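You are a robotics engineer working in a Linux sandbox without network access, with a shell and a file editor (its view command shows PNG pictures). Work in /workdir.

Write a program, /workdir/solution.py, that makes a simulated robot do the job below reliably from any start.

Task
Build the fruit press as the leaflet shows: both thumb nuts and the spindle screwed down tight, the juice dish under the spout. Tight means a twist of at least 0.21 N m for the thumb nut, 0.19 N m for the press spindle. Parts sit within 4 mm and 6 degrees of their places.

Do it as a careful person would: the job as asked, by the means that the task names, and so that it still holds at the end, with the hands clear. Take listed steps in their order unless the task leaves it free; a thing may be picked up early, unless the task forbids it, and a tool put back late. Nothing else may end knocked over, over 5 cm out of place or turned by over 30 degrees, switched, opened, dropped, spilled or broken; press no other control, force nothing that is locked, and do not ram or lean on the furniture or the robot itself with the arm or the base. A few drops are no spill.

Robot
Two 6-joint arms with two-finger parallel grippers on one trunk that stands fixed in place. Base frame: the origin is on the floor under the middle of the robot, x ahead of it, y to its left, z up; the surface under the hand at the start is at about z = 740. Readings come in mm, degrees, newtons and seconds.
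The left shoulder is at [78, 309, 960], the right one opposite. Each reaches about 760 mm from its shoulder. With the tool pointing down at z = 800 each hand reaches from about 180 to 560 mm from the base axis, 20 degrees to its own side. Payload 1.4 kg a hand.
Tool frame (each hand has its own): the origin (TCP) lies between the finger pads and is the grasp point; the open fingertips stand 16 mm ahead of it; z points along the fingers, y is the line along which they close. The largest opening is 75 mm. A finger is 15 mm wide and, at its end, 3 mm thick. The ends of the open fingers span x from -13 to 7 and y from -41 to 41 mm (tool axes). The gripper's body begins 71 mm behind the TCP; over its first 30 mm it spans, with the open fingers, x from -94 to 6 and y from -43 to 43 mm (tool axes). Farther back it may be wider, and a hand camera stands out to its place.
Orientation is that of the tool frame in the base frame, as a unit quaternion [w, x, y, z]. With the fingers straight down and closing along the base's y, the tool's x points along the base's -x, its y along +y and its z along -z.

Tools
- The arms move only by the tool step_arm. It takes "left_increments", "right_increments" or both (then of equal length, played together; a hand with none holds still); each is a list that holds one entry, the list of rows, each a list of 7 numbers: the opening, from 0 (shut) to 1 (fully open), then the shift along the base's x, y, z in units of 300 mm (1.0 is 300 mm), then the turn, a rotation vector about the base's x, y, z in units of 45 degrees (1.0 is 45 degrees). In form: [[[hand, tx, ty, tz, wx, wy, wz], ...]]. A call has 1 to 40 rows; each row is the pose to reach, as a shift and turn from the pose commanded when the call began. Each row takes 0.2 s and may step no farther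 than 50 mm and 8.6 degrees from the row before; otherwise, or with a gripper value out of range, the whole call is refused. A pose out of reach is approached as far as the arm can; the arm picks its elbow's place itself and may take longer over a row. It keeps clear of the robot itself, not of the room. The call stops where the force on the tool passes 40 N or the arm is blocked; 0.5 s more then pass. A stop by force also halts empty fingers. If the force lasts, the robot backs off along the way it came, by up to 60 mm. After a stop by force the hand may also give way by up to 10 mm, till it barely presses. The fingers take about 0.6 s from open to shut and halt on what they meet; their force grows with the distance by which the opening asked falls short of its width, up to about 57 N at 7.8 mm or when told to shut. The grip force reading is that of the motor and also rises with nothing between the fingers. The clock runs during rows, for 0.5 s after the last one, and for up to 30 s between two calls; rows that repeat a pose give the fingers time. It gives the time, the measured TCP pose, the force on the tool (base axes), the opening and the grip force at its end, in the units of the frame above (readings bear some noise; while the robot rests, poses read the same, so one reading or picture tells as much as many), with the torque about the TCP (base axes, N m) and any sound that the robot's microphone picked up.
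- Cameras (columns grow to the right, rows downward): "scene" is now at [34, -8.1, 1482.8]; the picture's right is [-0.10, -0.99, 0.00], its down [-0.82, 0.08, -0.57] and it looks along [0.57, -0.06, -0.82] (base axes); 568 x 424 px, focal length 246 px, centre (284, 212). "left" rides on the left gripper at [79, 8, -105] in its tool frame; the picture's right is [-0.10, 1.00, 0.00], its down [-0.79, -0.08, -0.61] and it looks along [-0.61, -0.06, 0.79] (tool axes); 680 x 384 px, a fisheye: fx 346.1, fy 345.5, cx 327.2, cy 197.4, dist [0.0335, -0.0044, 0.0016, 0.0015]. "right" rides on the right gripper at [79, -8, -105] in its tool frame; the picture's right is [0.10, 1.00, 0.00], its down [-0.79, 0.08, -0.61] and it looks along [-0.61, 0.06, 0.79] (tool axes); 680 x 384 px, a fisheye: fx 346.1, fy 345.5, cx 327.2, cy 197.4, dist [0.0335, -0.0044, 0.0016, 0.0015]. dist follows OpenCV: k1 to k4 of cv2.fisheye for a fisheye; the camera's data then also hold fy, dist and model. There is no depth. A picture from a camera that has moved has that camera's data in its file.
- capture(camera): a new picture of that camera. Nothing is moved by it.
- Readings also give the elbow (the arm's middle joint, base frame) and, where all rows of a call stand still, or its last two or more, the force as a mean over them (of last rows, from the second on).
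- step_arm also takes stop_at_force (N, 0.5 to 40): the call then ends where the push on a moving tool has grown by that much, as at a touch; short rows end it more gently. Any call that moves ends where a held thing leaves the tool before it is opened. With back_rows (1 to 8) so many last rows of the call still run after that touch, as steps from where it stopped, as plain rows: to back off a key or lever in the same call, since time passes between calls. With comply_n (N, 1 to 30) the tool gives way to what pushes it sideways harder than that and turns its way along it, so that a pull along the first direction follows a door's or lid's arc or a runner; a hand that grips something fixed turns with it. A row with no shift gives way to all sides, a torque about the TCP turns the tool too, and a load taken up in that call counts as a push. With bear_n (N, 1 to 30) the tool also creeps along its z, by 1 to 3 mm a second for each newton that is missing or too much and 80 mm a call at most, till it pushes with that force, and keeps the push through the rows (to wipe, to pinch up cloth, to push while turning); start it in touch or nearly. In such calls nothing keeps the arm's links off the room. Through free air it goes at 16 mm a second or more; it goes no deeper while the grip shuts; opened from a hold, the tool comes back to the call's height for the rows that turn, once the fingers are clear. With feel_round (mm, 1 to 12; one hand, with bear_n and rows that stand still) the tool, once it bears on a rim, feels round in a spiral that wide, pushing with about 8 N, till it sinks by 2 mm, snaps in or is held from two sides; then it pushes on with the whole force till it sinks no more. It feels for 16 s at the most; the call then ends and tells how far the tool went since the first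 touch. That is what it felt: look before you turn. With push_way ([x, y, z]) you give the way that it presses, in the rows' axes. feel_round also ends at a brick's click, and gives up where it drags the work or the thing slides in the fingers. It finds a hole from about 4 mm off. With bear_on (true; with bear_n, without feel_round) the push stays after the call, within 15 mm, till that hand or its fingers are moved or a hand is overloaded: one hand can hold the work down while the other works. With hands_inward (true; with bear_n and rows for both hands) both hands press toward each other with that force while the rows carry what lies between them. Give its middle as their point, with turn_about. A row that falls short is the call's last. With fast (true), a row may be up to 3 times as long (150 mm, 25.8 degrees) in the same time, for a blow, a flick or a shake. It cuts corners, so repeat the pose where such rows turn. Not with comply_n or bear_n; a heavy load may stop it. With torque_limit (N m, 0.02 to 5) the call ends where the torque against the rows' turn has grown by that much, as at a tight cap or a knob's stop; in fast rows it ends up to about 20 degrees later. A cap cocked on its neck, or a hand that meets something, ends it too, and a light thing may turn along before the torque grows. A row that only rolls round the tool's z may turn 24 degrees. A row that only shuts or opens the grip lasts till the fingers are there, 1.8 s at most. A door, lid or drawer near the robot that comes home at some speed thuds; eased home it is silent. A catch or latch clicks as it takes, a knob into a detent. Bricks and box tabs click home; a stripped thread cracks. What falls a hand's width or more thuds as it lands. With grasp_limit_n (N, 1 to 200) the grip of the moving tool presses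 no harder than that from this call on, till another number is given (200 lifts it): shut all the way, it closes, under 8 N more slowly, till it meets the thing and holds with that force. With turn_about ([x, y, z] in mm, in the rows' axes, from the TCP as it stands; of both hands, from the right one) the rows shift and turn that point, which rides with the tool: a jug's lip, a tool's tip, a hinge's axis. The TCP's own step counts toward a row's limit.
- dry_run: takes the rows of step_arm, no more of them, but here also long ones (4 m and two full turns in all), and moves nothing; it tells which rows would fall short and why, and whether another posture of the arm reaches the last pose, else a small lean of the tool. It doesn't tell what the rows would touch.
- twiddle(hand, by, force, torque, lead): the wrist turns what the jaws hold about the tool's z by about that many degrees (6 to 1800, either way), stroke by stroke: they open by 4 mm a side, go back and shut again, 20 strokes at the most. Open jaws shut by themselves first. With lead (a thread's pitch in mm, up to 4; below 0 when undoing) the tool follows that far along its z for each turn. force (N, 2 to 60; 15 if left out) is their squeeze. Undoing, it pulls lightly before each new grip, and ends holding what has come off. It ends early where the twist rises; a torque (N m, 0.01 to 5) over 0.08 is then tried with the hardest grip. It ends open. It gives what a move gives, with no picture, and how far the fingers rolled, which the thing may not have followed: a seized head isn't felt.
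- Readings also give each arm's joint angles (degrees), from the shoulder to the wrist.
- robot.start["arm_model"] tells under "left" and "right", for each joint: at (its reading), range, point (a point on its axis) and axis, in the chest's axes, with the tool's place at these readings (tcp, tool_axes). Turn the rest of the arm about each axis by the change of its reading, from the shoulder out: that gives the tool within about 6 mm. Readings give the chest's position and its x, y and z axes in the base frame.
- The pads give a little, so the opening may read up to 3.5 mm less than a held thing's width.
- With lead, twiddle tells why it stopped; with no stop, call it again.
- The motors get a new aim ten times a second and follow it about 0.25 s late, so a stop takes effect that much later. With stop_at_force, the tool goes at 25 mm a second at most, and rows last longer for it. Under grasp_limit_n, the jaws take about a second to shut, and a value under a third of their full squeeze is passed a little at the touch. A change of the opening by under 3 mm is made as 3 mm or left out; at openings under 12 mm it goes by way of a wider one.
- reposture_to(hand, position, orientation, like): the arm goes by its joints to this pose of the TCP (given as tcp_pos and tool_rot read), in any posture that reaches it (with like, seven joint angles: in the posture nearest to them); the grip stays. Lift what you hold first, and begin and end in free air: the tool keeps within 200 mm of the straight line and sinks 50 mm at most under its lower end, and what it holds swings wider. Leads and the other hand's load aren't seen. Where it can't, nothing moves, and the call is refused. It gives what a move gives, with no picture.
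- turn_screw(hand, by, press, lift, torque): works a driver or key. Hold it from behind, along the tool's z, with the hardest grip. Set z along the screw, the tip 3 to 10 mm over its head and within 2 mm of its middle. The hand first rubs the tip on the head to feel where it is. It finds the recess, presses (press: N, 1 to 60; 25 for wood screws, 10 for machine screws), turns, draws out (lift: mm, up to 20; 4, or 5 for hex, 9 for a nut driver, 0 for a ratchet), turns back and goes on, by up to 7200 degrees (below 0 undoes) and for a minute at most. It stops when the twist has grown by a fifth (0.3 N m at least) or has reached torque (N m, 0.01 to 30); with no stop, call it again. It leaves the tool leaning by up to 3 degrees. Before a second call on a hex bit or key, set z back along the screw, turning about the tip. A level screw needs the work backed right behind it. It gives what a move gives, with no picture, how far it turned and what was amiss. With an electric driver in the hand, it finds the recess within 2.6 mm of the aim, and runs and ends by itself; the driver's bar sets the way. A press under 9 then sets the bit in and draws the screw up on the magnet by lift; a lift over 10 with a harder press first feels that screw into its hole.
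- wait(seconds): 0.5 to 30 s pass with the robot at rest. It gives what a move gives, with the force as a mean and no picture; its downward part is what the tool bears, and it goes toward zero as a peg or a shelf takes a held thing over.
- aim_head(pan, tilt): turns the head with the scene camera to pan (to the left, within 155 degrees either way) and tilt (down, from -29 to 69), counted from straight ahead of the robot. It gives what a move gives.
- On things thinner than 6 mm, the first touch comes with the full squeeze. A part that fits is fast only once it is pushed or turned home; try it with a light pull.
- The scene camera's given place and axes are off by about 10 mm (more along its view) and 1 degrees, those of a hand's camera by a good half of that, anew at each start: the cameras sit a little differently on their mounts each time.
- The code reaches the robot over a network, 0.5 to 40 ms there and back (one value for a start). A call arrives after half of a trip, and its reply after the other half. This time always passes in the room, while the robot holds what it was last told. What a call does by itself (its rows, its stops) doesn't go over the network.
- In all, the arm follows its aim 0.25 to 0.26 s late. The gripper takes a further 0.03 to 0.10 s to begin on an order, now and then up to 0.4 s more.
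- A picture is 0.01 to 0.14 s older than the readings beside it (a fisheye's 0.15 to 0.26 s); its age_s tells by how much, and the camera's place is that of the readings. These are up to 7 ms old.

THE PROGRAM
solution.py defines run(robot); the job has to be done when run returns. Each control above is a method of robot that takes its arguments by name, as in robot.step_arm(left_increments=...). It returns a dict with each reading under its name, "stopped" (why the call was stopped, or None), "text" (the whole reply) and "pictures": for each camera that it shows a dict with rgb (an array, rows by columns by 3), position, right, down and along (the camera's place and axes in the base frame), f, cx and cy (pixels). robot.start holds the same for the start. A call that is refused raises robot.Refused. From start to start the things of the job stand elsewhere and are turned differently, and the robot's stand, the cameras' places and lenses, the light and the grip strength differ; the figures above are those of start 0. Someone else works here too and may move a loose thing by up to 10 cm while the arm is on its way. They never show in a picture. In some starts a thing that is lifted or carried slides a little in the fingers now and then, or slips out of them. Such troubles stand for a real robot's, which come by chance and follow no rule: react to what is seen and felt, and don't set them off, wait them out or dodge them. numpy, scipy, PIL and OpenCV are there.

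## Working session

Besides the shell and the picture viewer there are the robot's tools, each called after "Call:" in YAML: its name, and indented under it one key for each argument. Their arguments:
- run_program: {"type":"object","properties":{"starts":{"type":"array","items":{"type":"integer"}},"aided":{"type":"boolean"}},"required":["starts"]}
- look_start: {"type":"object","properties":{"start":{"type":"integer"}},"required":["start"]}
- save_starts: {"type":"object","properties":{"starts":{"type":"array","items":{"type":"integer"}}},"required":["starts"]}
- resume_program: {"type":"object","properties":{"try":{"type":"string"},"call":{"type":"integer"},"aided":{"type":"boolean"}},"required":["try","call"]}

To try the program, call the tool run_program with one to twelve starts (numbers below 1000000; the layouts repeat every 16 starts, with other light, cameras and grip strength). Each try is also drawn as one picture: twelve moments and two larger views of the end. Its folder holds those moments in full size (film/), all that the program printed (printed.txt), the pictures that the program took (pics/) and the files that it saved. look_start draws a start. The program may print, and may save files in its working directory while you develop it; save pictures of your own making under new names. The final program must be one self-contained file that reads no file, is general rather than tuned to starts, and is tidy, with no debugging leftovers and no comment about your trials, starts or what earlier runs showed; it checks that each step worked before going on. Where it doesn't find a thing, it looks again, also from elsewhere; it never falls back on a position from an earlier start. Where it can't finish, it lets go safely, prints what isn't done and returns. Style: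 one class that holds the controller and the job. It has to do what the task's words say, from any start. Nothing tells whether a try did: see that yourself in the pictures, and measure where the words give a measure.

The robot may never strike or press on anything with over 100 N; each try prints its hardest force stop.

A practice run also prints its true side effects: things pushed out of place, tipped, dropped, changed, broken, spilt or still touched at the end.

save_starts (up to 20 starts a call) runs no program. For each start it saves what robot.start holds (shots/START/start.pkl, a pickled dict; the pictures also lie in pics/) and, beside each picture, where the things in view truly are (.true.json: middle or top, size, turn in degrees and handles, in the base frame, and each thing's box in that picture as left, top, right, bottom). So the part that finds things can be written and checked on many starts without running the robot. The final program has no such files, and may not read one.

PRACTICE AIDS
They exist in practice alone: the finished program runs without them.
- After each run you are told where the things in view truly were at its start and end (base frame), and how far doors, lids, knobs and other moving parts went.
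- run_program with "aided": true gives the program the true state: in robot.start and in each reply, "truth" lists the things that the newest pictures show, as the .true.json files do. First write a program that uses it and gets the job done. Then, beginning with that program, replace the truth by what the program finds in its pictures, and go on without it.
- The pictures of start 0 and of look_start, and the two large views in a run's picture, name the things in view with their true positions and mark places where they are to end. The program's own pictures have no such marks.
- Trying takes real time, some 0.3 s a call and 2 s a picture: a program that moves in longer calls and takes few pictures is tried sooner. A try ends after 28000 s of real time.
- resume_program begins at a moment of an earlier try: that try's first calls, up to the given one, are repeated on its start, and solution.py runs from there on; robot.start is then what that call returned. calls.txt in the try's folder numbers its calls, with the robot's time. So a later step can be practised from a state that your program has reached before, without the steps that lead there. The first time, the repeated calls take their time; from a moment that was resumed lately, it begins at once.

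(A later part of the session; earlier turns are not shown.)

```bash
cd /workdir && cat src/a_geom.py src/b_arm.py src/c_vision.py
```

```text
import itertools
import time
from types import SimpleNamespace

import cv2
import numpy as np
from scipy.optimize import linear_sum_assignment
from scipy.spatial import ConvexHull
from scipy.spatial.distance import cdist
from scipy.spatial.transform import Rotation

# ---------------------------------------------------------------------------
# Poses: 4 x 4 matrices, lengths in mm, angles in degrees
# ---------------------------------------------------------------------------
UP = np.array([0.0, 0.0, 1.0])
LEVEL = np.eye(4)


def unit(v):
    v = np.asarray(v, float)
    return v / (np.linalg.norm(v, axis=-1, keepdims=True) + 1e-12)


def pose(point=(0, 0, 0), axes=None):
    result = np.eye(4)
    result[:3, 3] = point
    if axes is not None:
        result[:3, :3] = axes
    return result


def shift(x=0.0, y=0.0, z=0.0):
    return pose((x, y, z))


def spin(axis, degrees):
    """A turn about the x (0), y (1) or z (2) axis."""
    c, s = np.cos(np.radians(degrees)), np.sin(np.radians(degrees))
    i, j = (axis + 1) % 3, (axis + 2) % 3
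    result = np.eye(4)
    result[i, i], result[i, j], result[j, i], result[j, j] = c, -s, s, c
    return result


def inverse(t):
    return pose(-t[:3, :3].T @ t[:3, 3], t[:3, :3].T)


def apply(t, points):
    return np.asarray(points, float) @ t[:3, :3].T + t[:3, 3]


def nudge(t, step):
    """Shift t by step[:3] and turn it about its own origin by step[3:] (base axes)."""
    turn = cv2.Rodrigues(np.radians(np.asarray(step[3:], float)))[0]
    return pose(t[:3, 3] + step[:3], turn @ t[:3, :3])


def offset(a, b):
    """The step with which nudge takes a to b."""
    turn = Rotation.from_matrix(b[:3, :3] @ a[:3, :3].T).as_rotvec(degrees=True)
    return np.concatenate([b[:3, 3] - a[:3, 3], turn])


def lever(arm):
    """Turns a step about one point into the same motion about a point arm away."""
    result = np.eye(6)
    result[:3, 3:] = np.radians(np.cross(np.eye(3), arm)).T
    return result


def wrap(degrees):
    return (degrees + 180.0) % 360.0 - 180.0


def bearing(v):
    return float(np.degrees(np.arctan2(v[1], v[0])))


def flat(degrees):
    return np.array([np.cos(np.radians(degrees)), np.sin(np.radians(degrees)), 0.0])


def lean(t):
    """The angle between a pose's z axis and the vertical."""
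    return float(np.degrees(np.arccos(np.clip(t[2, 2], -1, 1))))


def tool(point, heading, tilt):
    """Fingers closing level, leaning by tilt from straight down towards heading."""
    return pose(point) @ spin(2, heading) @ spin(1, 180 - tilt)


def pinch(point, heading, tilt):
    """As tool, but with the middle of the pads' last centimetre at point."""
    return tool(point, heading, tilt) @ shift(z=-8)
# ---------------------------------------------------------------------------
# The arms: kinematics, and their bulk as balls (x, y, z, radius)
# ---------------------------------------------------------------------------
JOINT_LOW = np.array([-148.0, -88.0, 2.0, -88.0, 2.0, -118.0])
JOINT_HIGH = np.array([173.0, 118.0, 155.0, 88.0, 178.0, 118.0])
JOINT_PLAY = np.array([0.13, 0.0, 0.0, 0.0, 0.06, 0.06])
JOINT_GIVE = np.array([0.716, 0.716, 0.716, 5.7, 5.7, 5.7])  # degrees per N m
FLANGE = shift(166.3, 0, -44) @ spin(1, 90)
WIDEST = 75.0


def links(side, q):
    """The poses of the forearm, of the wrist and of the tool; side is 1 for the left arm."""
    upper = shift(60, 300 * side, 960) @ spin(2, -side * q[0]) @ shift(20) @ spin(1, q[1])
    fore = upper @ shift(z=264) @ spin(1, q[2] - 90)
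    wrist = fore @ shift(245, 0, 60) @ spin(1, q[3])
    hand = wrist @ shift(74) @ spin(2, side * (q[4] - 90)) @ spin(0, -side * q[5])
    return fore, wrist, hand @ FLANGE


def forward(side, q):
    return links(side, q)[2]


def joints_for(side, t):
    """The joint angles that put the tool at t, or None where the arm is too short."""
    wrist = apply(t, (-44, 0, -166.3)) - (60, 300 * side, 960)
    swing = bearing(wrist)
    axes = (spin(2, -swing) @ t)[:3, :3]
    yaw, pitch = np.arcsin(np.clip(axes[1, 2], -1, 1)), np.arctan2(-axes[2, 2], axes[0, 2])
    x = np.hypot(wrist[0], wrist[1]) - 20 - 74 * np.cos(pitch)
    z = wrist[2] + 74 * np.sin(pitch)
    bend = (264 ** 2 + x * x + z * z - 245 ** 2 - 60 ** 2) / (2 * 264 * np.hypot(x, z))
    if abs(bend) > 1:
        return None
    upper = np.arctan2(x, z) - np.arccos(bend)
    fore = np.arctan2(60, 245) - np.arctan2(z - 264 * np.cos(upper), x - 264 * np.sin(upper))
    upper, fore, pitch, yaw = np.degrees([upper, fore, pitch, yaw])
    across = axes[:, 1] @ (spin(1, pitch) @ spin(2, yaw))[:3, :3]
    return np.array([-side * swing, upper, 90 + fore - upper, pitch - fore, 90 + side * yaw,
                     -side * bearing(across[1:])])


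def sag(q):
    """How far the hand's weight bends the wrist joints away from their readings."""
    pitch, yaw = np.radians([q[1] + q[2] + q[3] - 90, q[4] - 90])
    return np.array([0, 0, 0, 0.6 * np.cos(pitch), -0.58 * np.sin(pitch) * np.sin(yaw), 0])


def droop(side, q, point, force):
    """How far a force (in base axes) at a point of the tool pushes the soft joints off their command."""
    here = apply(forward(side, q), point)
    rates = np.array([apply(forward(side, q + 0.01 * e), point) - here for e in np.eye(6)]) / np.radians(0.01)
    return JOINT_GIVE * (rates @ force) / 1000


def slack(q):
    """How many degrees a posture is from the nearest limit or from a stretched elbow."""
    if q is None:
        return -np.inf
    return min((q - JOINT_LOW).min(), (JOINT_HIGH - q).min(), (q[2] - 18) / 2)


def resting(side):
    return tool((330, 370 * side, 1030), 0, 20)


def string(a, b, count):
    return np.linspace(a, b, count)


FINGER_BALLS = np.vstack([
    string((7 - r, r, z, r), (back + r, r, z, r), count)
    for z, r, back, count in ((14, 2.0, -6, 3), (9, 2.4, -11, 4), (3, 2.9, -17, 4), (-4, 3.5, -23, 5),
                              (-12, 4.5, -31, 5), (-22, 6.5, -41, 5), (-34, 9, -53, 5),
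                              (-48, 12, -72, 5), (-62, 13, -92, 5))])
CAMERA_CUBE = apply(shift(87.5, 8.5, -120.5) @ spin(1, -37.5), list(itertools.product((-5.5, 5.5), repeat=3)))
BODY_BALLS = np.vstack([string((x, -33, -76, 13), (x, 33, -76, 13), 4) for x in (-85, -65, -44, -23, -3)]
                       + [string((-44, 0, -108, 32), (-44, 0, -176, 34), 4), [(-84, 0, -98, 20)],
                          string((-8, 1, -124, 7), (72, 7.5, -121, 7), 9), np.insert(CAMERA_CUBE, 3, 7.5, axis=1)])
WRIST_BALLS = np.array([(0, 0, 0, 45), (40, 0, 10, 42), (74, 0, 68, 42)])
FOREARM_BALLS = string((0, 0, 20, 50), (205, 0, 60, 40), 5)


def moved_balls(balls, t):
    return np.column_stack([apply(t, balls[:, :3]), balls[:, 3]])


def arm_balls(side, q, opening):
    """The balls of the gripper, then those of the wrist and the forearm, then the upper arm's."""
    fore, wrist, hand = links(side, q)
    finger = FINGER_BALLS + (0, opening / 2, 0, 0)
    gripper = np.vstack([finger, finger * (1, -1, 1, 1), BODY_BALLS * (1, side, 1, 1)])
    return (moved_balls(gripper, hand), np.vstack([moved_balls(WRIST_BALLS, wrist), moved_balls(FOREARM_BALLS, fore)]),
            string((65, 300 * side, 940, 60), (*fore[:3, 3], 50), 6))


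def apart(a, b):
    return (cdist(a[:, :3], b[:, :3]) - a[:, 3:] - b[:, 3]).min()

# ---------------------------------------------------------------------------
# Shapes: edge samples for matching, convex solids for hiding and for clearance
# ---------------------------------------------------------------------------
ANY, GREEN, BRIGHT, ORANGE, YELLOW, DARK, GREY, WOOD = range(8)
CUES = np.array([[0, 0, 0], [-1.6, 1.6, 0], [.33, .34, .33], [1.2, .2, -1.1], [.3, .7, -1.1],
                 [-.33, -.34, -.33], [-1.5, 0, 1.9], [1.6, -1.9, 0]], np.float32)


def samples(points, tangents, inward, face_a, face_b, cue, crease):
    """Rows of point, tangent, side where the cue is high, two face normals, cue, crease."""
    count = len(points)
    parts = [np.broadcast_to(p, (count, 3)) for p in (points, tangents, inward, face_a, face_b)]
    return np.hstack(parts + [np.full((count, 1), cue), np.full((count, 1), crease)])


def line(a, b, inward, face_a, face_b, cue, crease=1, gap=5.0):
    a, b = np.asarray(a, float), np.asarray(b, float)
    count = max(1, int(round(np.linalg.norm(b - a) / gap)))
    along = (np.arange(count)[:, None] + 0.5) / count
    return samples(a + along * (b - a), unit(b - a), inward, face_a, face_b, cue, crease)


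def circle(centre, radius, cue, count=24, face=UP, inside=True):
    """A level circle on a face, with the cue high inside or outside it."""
    out = np.array([flat(360 * (k + 0.5) / count) for k in range(count)])
    return shape([samples(centre + radius * out, np.cross(UP, out), -out if inside else out, face, face, cue, 1)])


def shape(edges=(), solids=()):
    return SimpleNamespace(edges=np.vstack([np.zeros((0, 17)), *edges]), solids=list(solids))


def solid(corners, cue=ANY):
    """The planes of the corners' hull, and of its bounding box, which keeps the distance from sharp edges true."""
    ways = np.vstack([np.eye(3), -np.eye(3)])
    bounds = np.column_stack([ways, -(np.asarray(corners) @ ways.T).max(axis=0)])
    return np.unique(np.vstack([ConvexHull(corners).equations, bounds]).round(6) + 0.0, axis=0), cue


def join(*shapes):
    return shape([s.edges for s in shapes], [x for s in shapes for x in s.solids])


def placed(thing, t):
    edges = thing.edges.copy()
    edges[:, :15] = (edges[:, :15].reshape(-1, 3) @ t[:3, :3].T).reshape(-1, 15)
    edges[:, :3] += t[:3, 3]
    return shape([edges], [(planes @ inverse(t), cue) for planes, cue in thing.solids])


def prism(outline, low, high, cue, creases=False, gap=5.0, taper=1.0):
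    """An upright convex prism; with creases the edges inside its outline count as well."""
    outline = np.asarray(outline, float)
    foot = np.column_stack([outline * taper, np.full(len(outline), float(low))])
    head = np.column_stack([outline, np.full(len(outline), float(high))])
    walls = unit(np.cross(np.roll(head, -1, 0) - head, head - foot))
    edges = []
    for k, wall in enumerate(walls):
        if cue is not None:
            edges += [line(head[k], head[k + 1 - len(head)], -wall - UP, wall, UP, cue, 0, gap),
                      line(foot[k], foot[k + 1 - len(foot)], UP - wall, wall, -UP, cue, 0, gap),
                      line(foot[k], head[k], -wall - walls[k - 1], wall, walls[k - 1], cue, 0, gap)]
        if creases:
            edges += [line(head[k], head[k + 1 - len(head)], -wall, wall, UP, cue, 1, 2 * gap),
                      line(foot[k], head[k], wall, wall, walls[k - 1], cue, 1, 2 * gap)]
    return shape(edges, [solid(np.vstack([foot, head]), ANY if cue is None else cue)])


def rectangle(x0, x1, y0, y1):
    return np.array([(x0, y0), (x1, y0), (x1, y1), (x0, y1)], float)


def outline_of(corners, height):
    """The two ends of each side of a level polygon, and the way inward from it."""
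    corners = np.column_stack([corners, np.full(len(corners), float(height))])
    return [(a, b, unit(np.cross(UP, b - a))) for a, b in zip(corners, np.roll(corners, -1, 0))]


def box(x0, x1, y0, y1, low, high, cue, **options):
    return prism(rectangle(x0, x1, y0, y1), low, high, cue, **options)


def polygon(radius, sides):
    return radius * np.array([flat(360 * (k + 0.5) / sides)[:2] for k in range(sides)])


def cylinder(radius, low, high, cue, at=(0, 0), sides=24, **options):
    outline = polygon(radius * 2 / (1 + np.cos(np.pi / sides)), sides)
    return placed(prism(outline, low, high, cue, **options), shift(*at))


def stacked(solids):
    planes = np.vstack([p for p, _ in solids]).astype(np.float32)
    return planes, np.cumsum([0] + [len(p) for p, _ in solids[:-1]])


def crossings(solids, eye, points, grow):
    """Where the rays from eye (0) to points (1) enter and leave each solid."""
    planes, starts = stacked(solids)
    slope = (points - eye).astype(np.float32) @ planes[:, :3].T
    slope[np.abs(slope) < 1e-6] = 1e-6
    at = (grow - planes[:, :3] @ eye - planes[:, 3]).astype(np.float32) / slope
    enter = np.maximum.reduceat(np.where(slope < 0, at, -np.inf), starts, axis=1)
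    leave = np.minimum.reduceat(np.where(slope > 0, at, np.inf), starts, axis=1)
    return enter, leave


def hidden(solids, balls, eye, points):
    """Which points the solids or the balls hide from the eye."""
    way, centres = points - eye, balls[:, :3] - eye
    length = np.linalg.norm(way, axis=1, keepdims=True)
    along = way / length @ centres.T
    nearest = np.clip(along, 0, length)
    squares = (centres ** 2).sum(axis=1) - 2 * along * nearest + nearest ** 2
    result = (squares < (balls[:, 3] + 1.0) ** 2).any(axis=1)
    if solids and len(points):
        enter, leave = crossings(solids, eye, points, 1.0)
        result |= ((enter < leave) & (enter < 1) & (leave > 0)).any(axis=1)
    return result


def gaps(stack, balls):
    """The distance of each ball from the nearest of the stacked solids."""
    planes, starts = stack
    heights = balls[:, :3].astype(np.float32) @ planes[:, :3].T + planes[:, 3]
    return np.maximum.reduceat(heights, starts, axis=1).min(axis=1) - balls[:, 3]


# ---------------------------------------------------------------------------
# Pictures: projection and the fitting of shapes to edges
# ---------------------------------------------------------------------------
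def make_view(picture, place):
    rgb = np.asarray(picture["rgb"], np.float32)
    lens = [picture["f"], picture.get("fy", picture["f"]), picture["cx"], picture["cy"]]
    return SimpleNamespace(rgb=rgb, soft=cv2.GaussianBlur(rgb, (0, 0), 0.7), place=place,
                           lens=np.array(lens, float), dist=picture.get("dist"), slopes={},
                           cover=np.zeros((0, 4)))


def project(view, points):
    local = (points - view.place[:3, 3]) @ view.place[:3, :3]
    if view.dist is None:
        scale = 1 / np.maximum(local[..., 2], 1e-3)
    else:
        radius = np.hypot(local[..., 0], local[..., 1]) + 1e-9
        angle = np.arctan2(radius, local[..., 2])
        scale = angle * np.polyval([*view.dist[::-1], 1], np.minimum(angle, 1.4) ** 2) / radius
    return local[..., :2] * scale[..., None] * view.lens[:2] + view.lens[2:]


def rays(view, pixels):
    plane = (np.asarray(pixels, float) - view.lens[2:]) / view.lens[:2]
    radius = np.linalg.norm(plane, axis=-1, keepdims=True) + 1e-9
    angle = np.arctan(radius)
    if view.dist is not None:
        for _ in range(5):
            angle = radius / np.polyval([*view.dist[::-1], 1], angle ** 2)
    local = np.concatenate([plane / radius * np.sin(angle), np.cos(angle)], axis=-1)
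    return local @ view.place[:3, :3].T


def on_level(view, pixels, height):
    """The points at that height which the pixels show."""
    way, eye = rays(view, pixels), view.place[:3, 3]
    return eye + way * (height - eye[2]) / np.minimum(way[..., 2:], -0.02)


def in_picture(view, pixels, margin=4):
    size = np.array(view.rgb.shape[1::-1])
    return ((pixels > margin) & (pixels < size - 1 - margin)).all(axis=-1)


def pick(image, pixels):
    grid = np.asarray(pixels, np.float32).reshape(len(pixels), -1, 2)
    values = cv2.remap(image, grid, None, cv2.INTER_LINEAR, borderMode=cv2.BORDER_REPLICATE)
    return values.reshape(*pixels.shape[:-1], *image.shape[2:])


def visible_edges(view, thing, t, others=()):
    """Indices of the edge samples of a thing at pose t that the view shows."""
    eye = apply(inverse(t), view.place[:3, 3])
    edges = thing.edges
    towards = unit(eye - edges[:, :3])
    front_a = (towards * edges[:, 9:12]).sum(1) > 0
    front_b = (towards * edges[:, 12:15]).sum(1) > 0
    index = np.flatnonzero(np.where(edges[:, 16] > 0, front_a & front_b, front_a ^ front_b))
    index = index[np.abs((towards[index] * edges[index, 3:6]).sum(1)) < 0.97]
    index = index[in_picture(view, project(view, apply(t, edges[index, :3])))]
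    if thing.solids and len(index):
        inward = edges[index, 6:9]
        inward = unit(inward - towards[index] * (inward * towards[index]).sum(1, keepdims=True))
        near = edges[index, :3] + towards[index] * 2.5 - inward * 0.8 * (edges[index, 16:] == 0)
        enter, leave = crossings(thing.solids, eye, near, -0.4)
        hit, cues = enter < leave, np.array([cue for _, cue in thing.solids])
        alike = (cues == edges[index, 15:16]) & (cues != ANY) & (edges[index, 16:] == 0)
        index = index[~(hit & ((enter < 1) | alike)).any(axis=1)]
    points = apply(t, edges[index, :3] + towards[index] * 3)
    return index[~hidden(others, view.cover, view.place[:3, 3], points)]


def edge_frames(view, edges, t):
    """Pixels of edge samples, and their normals pointing to where the cue is high."""
    here = project(view, apply(t, edges[:, :3]))
    along = unit(project(view, apply(t, edges[:, :3] + 0.2 * edges[:, 3:6])) - here)
    across = along[:, ::-1] * [1, -1]
    inward = project(view, apply(t, edges[:, :3] + 0.2 * edges[:, 6:9])) - here
    return here, across * np.where((across * inward).sum(1) < 0, -1, 1)[:, None]


def contrast(slope, inside, level, cues):
    """How strongly colour slopes answer their cues; 0.5 is a clear edge.

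    Wood takes so many shades that any edge counts which has its hue on the inside.
    """
    cues = cues.astype(int)[:, None]
    value, size = np.einsum("nkc,nc->nk", slope, CUES[cues[:, 0]]), np.sqrt((slope ** 2).mean(axis=2)) * 0.8
    value = np.where(cues == ANY, size, value)
    if (cues == ORANGE).any():
        hue = (inside[..., 0] - inside[..., 2]) / (np.abs(inside.mean(axis=2)) + 15)
        value = np.where(cues == ORANGE, size * np.clip((hue - 0.25) / 0.15, 0, 1), value)
    value = np.maximum(value, 0) / (level + 25.0)
    return value / (value + 0.03)


def edge_peaks(view, pixels, normals, cues, reach):
    """Offsets and strengths of the edges that cross each normal."""
    steps = np.arange(-reach - 2, reach + 5, dtype=np.float32)
    grid = pixels[:, None] + steps[:, None] * normals[:, None]
    beside = normals[:, None, ::-1] * [1.3, -1.3]
    profile = sum(pick(view.soft, grid + k * beside) for k in (-1, 0, 1)) / 3
    level = profile.mean(axis=(1, 2))[:, None]
    strength = contrast((profile[:, 2:-2] - profile[:, :-4]) / 2, profile[:, 4:], level, cues)
    raw = strength / (1 - strength)
    left, middle, right = raw[:, :-2], raw[:, 1:-1], raw[:, 2:]
    peak = (middle > left) & (middle >= right) & (strength[:, 1:-1] > 0.2)
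    fine = 0.5 * (left - right) / np.minimum(left + right - 2 * middle, -1e-9)
    return steps[2:-4] + np.where(peak, fine, 0), np.where(peak, strength[:, 1:-1], 0)


def pixel_rates(view, points, origin):
    """Pixel motion of points for each of the six entries of a step about origin."""
    here = project(view, points)
    rates = np.stack([(project(view, points + 0.05 * e) - here) / 0.05 for e in np.eye(3)], axis=2)
    turning = np.radians(np.cross(np.eye(3)[None], (points - origin)[:, None]))
    return np.concatenate([rates, np.einsum("nij,nkj->nik", rates, turning)], axis=2)


def match_edges(view, thing, t, others, reach):
    index = visible_edges(view, thing, t, others)
    if len(index) < 3:
        return None
    edges = thing.edges[index]
    pixels, normals = edge_frames(view, edges, t)
    places, strengths = edge_peaks(view, pixels, normals, edges[:, 15], reach)
    rates = np.einsum("ni,nij->nj", normals, pixel_rates(view, apply(t, edges[:, :3]), t[:3, 3]))
    return SimpleNamespace(view=view, index=index, pixels=pixels, normals=normals, places=places,
                           strengths=strengths, rates=rates)


def nearest_peaks(match, expected, width):
    miss = match.places - expected[:, None]
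    merit = match.strengths ** 2 / (1 + (miss / width) ** 2) ** 2
    best = np.arange(len(miss)), merit.argmax(axis=1)
    return miss[best], merit[best], match.strengths[best]


def fit(views, thing, start, spread, others=(), reach=6, prior=None):
    """Move a thing's pose until its edges lie on those in the views.

    spread is the covariance of the pose around prior (start, if left out). The result has
    the pose, its covariance, and the share and the count of edge samples that were found.
    """
    prior = start if prior is None else prior
    stiffness = np.linalg.inv(spread)
    t, result = start, SimpleNamespace(pose=start, spread=spread, share=0.0, count=0, matches=[])
    for widths in ((reach * .7, reach * .5, reach * .35, reach * .25), (2, 1.5, 1.2, 1), (1, .9, .9)):
        matches = [match_edges(v, thing, t, others, int(np.ceil(widths[0] / .7)) + 1) for v in views]
        matches = [m for m in matches if m]
        if not matches:
            break
        step, pull = np.zeros(6), offset(t, prior)
        for width in widths:
            normal, push, found = stiffness.copy(), stiffness @ (pull - step), []
            for m in matches:
                miss, merit, strength = nearest_peaks(m, m.rates @ step, max(width, 0.9))
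                weight = merit * 3 / (1 + len(miss) / 60)
                normal += m.rates.T @ (m.rates * weight[:, None])
                push += m.rates.T @ (miss * weight)
                found.append((np.abs(miss) < 1.2) & (strength > 0.3))
            step += np.linalg.solve(normal, push)
        t, found = nudge(t, step), np.concatenate(found)
        result = SimpleNamespace(pose=t, spread=np.linalg.inv(normal), share=found.mean(),
                                 count=int(found.sum()), matches=matches)
    return result


def gradients(view, blur):
    """Colour slopes along columns and rows, and the colour, after blurring."""
    if blur not in view.slopes:
        smooth = cv2.GaussianBlur(view.rgb, (0, 0), blur)
        view.slopes[blur] = (*(cv2.Sobel(smooth, -1, 1 - k, k) * blur / 6.5 for k in (0, 1)), smooth)
    return view.slopes[blur]


def search(view, thing, start, steps, others=(), gap=1.7, most=160):
    """How well the thing's edges are found after each of the steps from start, gap pixels apart."""
    index = visible_edges(view, thing, start, others)
    if len(index) < 6:
        return np.zeros(len(steps))
    edges = thing.edges[index[np.linspace(0, len(index) - 1, min(most, len(index))).astype(int)]]
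    _, normals = edge_frames(view, edges, start)
    arms = edges[:, :3] @ start[:3, :3].T
    turns = Rotation.from_rotvec(steps[:, 3:], degrees=True).as_matrix()
    grid = project(view, ((arms @ turns.transpose(0, 2, 1)).transpose(1, 0, 2) + start[:3, 3] + steps[:, :3]))
    across, down, smooth = gradients(view, max(1.3, round(0.45 * gap)))
    slope = pick(across, grid) * normals[:, :1, None] + pick(down, grid) * normals[:, 1:, None]
    colour = pick(smooth, grid)
    merit = contrast(slope, colour + slope, colour.mean(axis=2), edges[:, 15])
    return np.where(in_picture(view, grid, 1), merit, 0.15).mean(axis=0)


def locate(views, thing, start, spread, others=(), tries=3):
    """As fit, but first search the whole range that spread allows, from coarse to fine."""
    best, centre, scope = None, start, spread
    for _ in range(3):
        match = next(filter(None, (match_edges(v, thing, centre, others, 1) for v in views)), None)
        if match is None:
            return best or fit(views, thing, start, spread, others)
        root = np.linalg.cholesky(scope)
        _, sizes, ways = np.linalg.svd(match.rates @ root / np.sqrt(len(match.rates)), full_matrices=False)
        gap = 1.7
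        while np.prod(2 * np.floor(2.8 * sizes / gap) + 1) > 12000:
            gap *= 1.1
        ticks = [np.arange(-n, n + 1) * gap / max(s, 1e-6) for s, n in zip(sizes, np.floor(2.8 * sizes / gap))]
        draws = np.array(list(itertools.product(*ticks)))
        draws = draws[np.linalg.norm(draws, axis=1) < 3.2]
        steps = draws @ ways @ root.T
        merit = np.mean([search(v, thing, centre, steps, others, gap) for v in views], axis=0)
        merit -= 0.002 * (draws ** 2).sum(axis=1)
        for _ in range(tries * (1 + (gap > 2.5))):
            if merit.max() > -1:
                top = merit.argmax()
                result = fit(views, thing, nudge(centre, steps[top]), spread, others, 3 + gap, start)
                best = result if best is None or result.share > best.share else best
                merit[np.linalg.norm((draws - draws[top]) * sizes, axis=1) < 1.8 * gap] = -2
        if gap < 2.2:
            break
        root = root @ ways.T * np.minimum(1, 0.55 * gap / np.maximum(sizes, 1e-6))
        centre, scope = best.pose, root @ root.T
    return best


def evidence(found):
    """How much a fit speaks for the thing's being there."""
    return (found.share - 0.2) * np.sqrt(found.count)


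def given_place(picture):
    axes = np.column_stack([picture["right"], picture["down"], picture["along"]])
    return pose(picture["position"], Rotation.from_matrix(axes).as_matrix())


# ---------------------------------------------------------------------------
# The table from above: where to start fitting
# ---------------------------------------------------------------------------
CELL = 3.0
GRID = np.stack(np.meshgrid(np.arange(120, 780, CELL), np.arange(-750, 750, CELL), indexing="ij"), axis=-1)
IN_REACH = np.linalg.norm(np.abs(GRID) - (60, 300), axis=2) < 650


def clear_pixels(view, solids, height):
    """A picture that is 1 where neither the robot nor the solids hide the level at that height."""
    rows, columns = view.rgb.shape[:2]
    pixels = np.stack(np.meshgrid(np.arange(2, columns, 5), np.arange(2, rows, 5)), axis=-1)
    lines = np.array_split(on_level(view, pixels.reshape(-1, 2), height), 8)
    clear = ~np.concatenate([hidden(solids, view.cover * (1, 1, 1, 1.2), view.place[:3, 3], p) for p in lines])
    return cv2.erode(cv2.resize(np.float32(clear.reshape(pixels.shape[:2])), (columns, rows)), np.ones((5, 5)))


def top_view(views, masks, height, tint):
    """How much of a tint (weights for the logarithms of red, green and blue) each cell has, and whether it is seen."""
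    points, (total, weight) = np.insert(GRID, 2, height, axis=2), np.zeros((2, *GRID.shape[:2]))
    for view, mask in zip(views, masks):
        pixels, way = project(view, points), points - view.place[:3, 3]
        distance = np.linalg.norm(way, axis=2)
        seen = in_picture(view, pixels) & (pick(mask, pixels) > 0.9) & (way[..., 2] < -0.4 * distance)
        if seen.any():
            value = np.log(pick(view.soft, pixels) + 8) @ tint
            total += seen * (value - np.median(value[seen])) / distance ** 3
            weight += seen / distance ** 3
    return np.float32(total / (weight + 1e-20)), np.float32(weight > 0)


def section(thing, t, height):
    """The ways to the cells round the origin, and how far they are outside a thing's cut at that height."""
    reach = CELL * (np.linalg.norm(apply(t, thing.edges[:, :3])[:, :2], axis=1).max() // CELL + 6)
    ways = np.stack(np.meshgrid(*[np.arange(-reach, reach + 1, CELL)] * 2, indexing="ij"), axis=-1)
    balls = np.insert(ways.reshape(-1, 2), [2, 2], [height, 0], axis=1)
    outside = (gaps(stacked(placed(thing, t).solids), balls) > 0).reshape(ways.shape[:2])
    return ways, CELL * np.subtract(*(cv2.distanceTransform(np.uint8(p), cv2.DIST_L2, 3) for p in (outside, ~outside)))


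def spots(value, seen, thing, lie, count):
    """The merits and the places on the floor at which a thing stands out most from all round it."""
    def mean(part):
        kernel = np.float32(part / part.sum())
        share = cv2.filter2D(seen, -1, kernel, borderType=cv2.BORDER_CONSTANT)
        return cv2.filter2D(value, -1, kernel, borderType=cv2.BORDER_CONSTANT) / np.where(share > 0.2, share, np.nan), share

    size = np.linalg.norm(apply(lie.pose, thing.edges[:, :3])[:, :2], axis=1).max()
    best, yaws = np.zeros((2, *value.shape))
    for yaw in np.arange(0, lie.span, min(np.degrees(7 / size), 20)):
        ways, gap = section(thing, spin(2, yaw) @ lie.pose, lie.level)
        inside, share = mean((gap < 0) & (gap > -16))
        sides, shares = zip(*(mean((gap > 4) & (gap < 13) & (ways @ flat(yaw + turn)[:2] > 0.7 * np.linalg.norm(ways, axis=2)))
                              for turn in range(0, 360, 90)))
        contrasts = np.nan_to_num(inside - sides, nan=0.05)
        merit = share * (np.mean(contrasts * shares, axis=0) + 2 * contrasts.min(axis=0)) / 3 * IN_REACH
        best, yaws = np.maximum(best, merit), np.where(merit > best, yaw, yaws)
    found = []
    for _ in range(count):
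        top = np.unravel_index(best.argmax(), best.shape)
        found.append((best[top], shift(*GRID[top]) @ spin(2, yaws[top])))
        best[np.linalg.norm(GRID - GRID[top], axis=2) < np.clip(0.7 * size, 22, 150)] = 0
    return found
```

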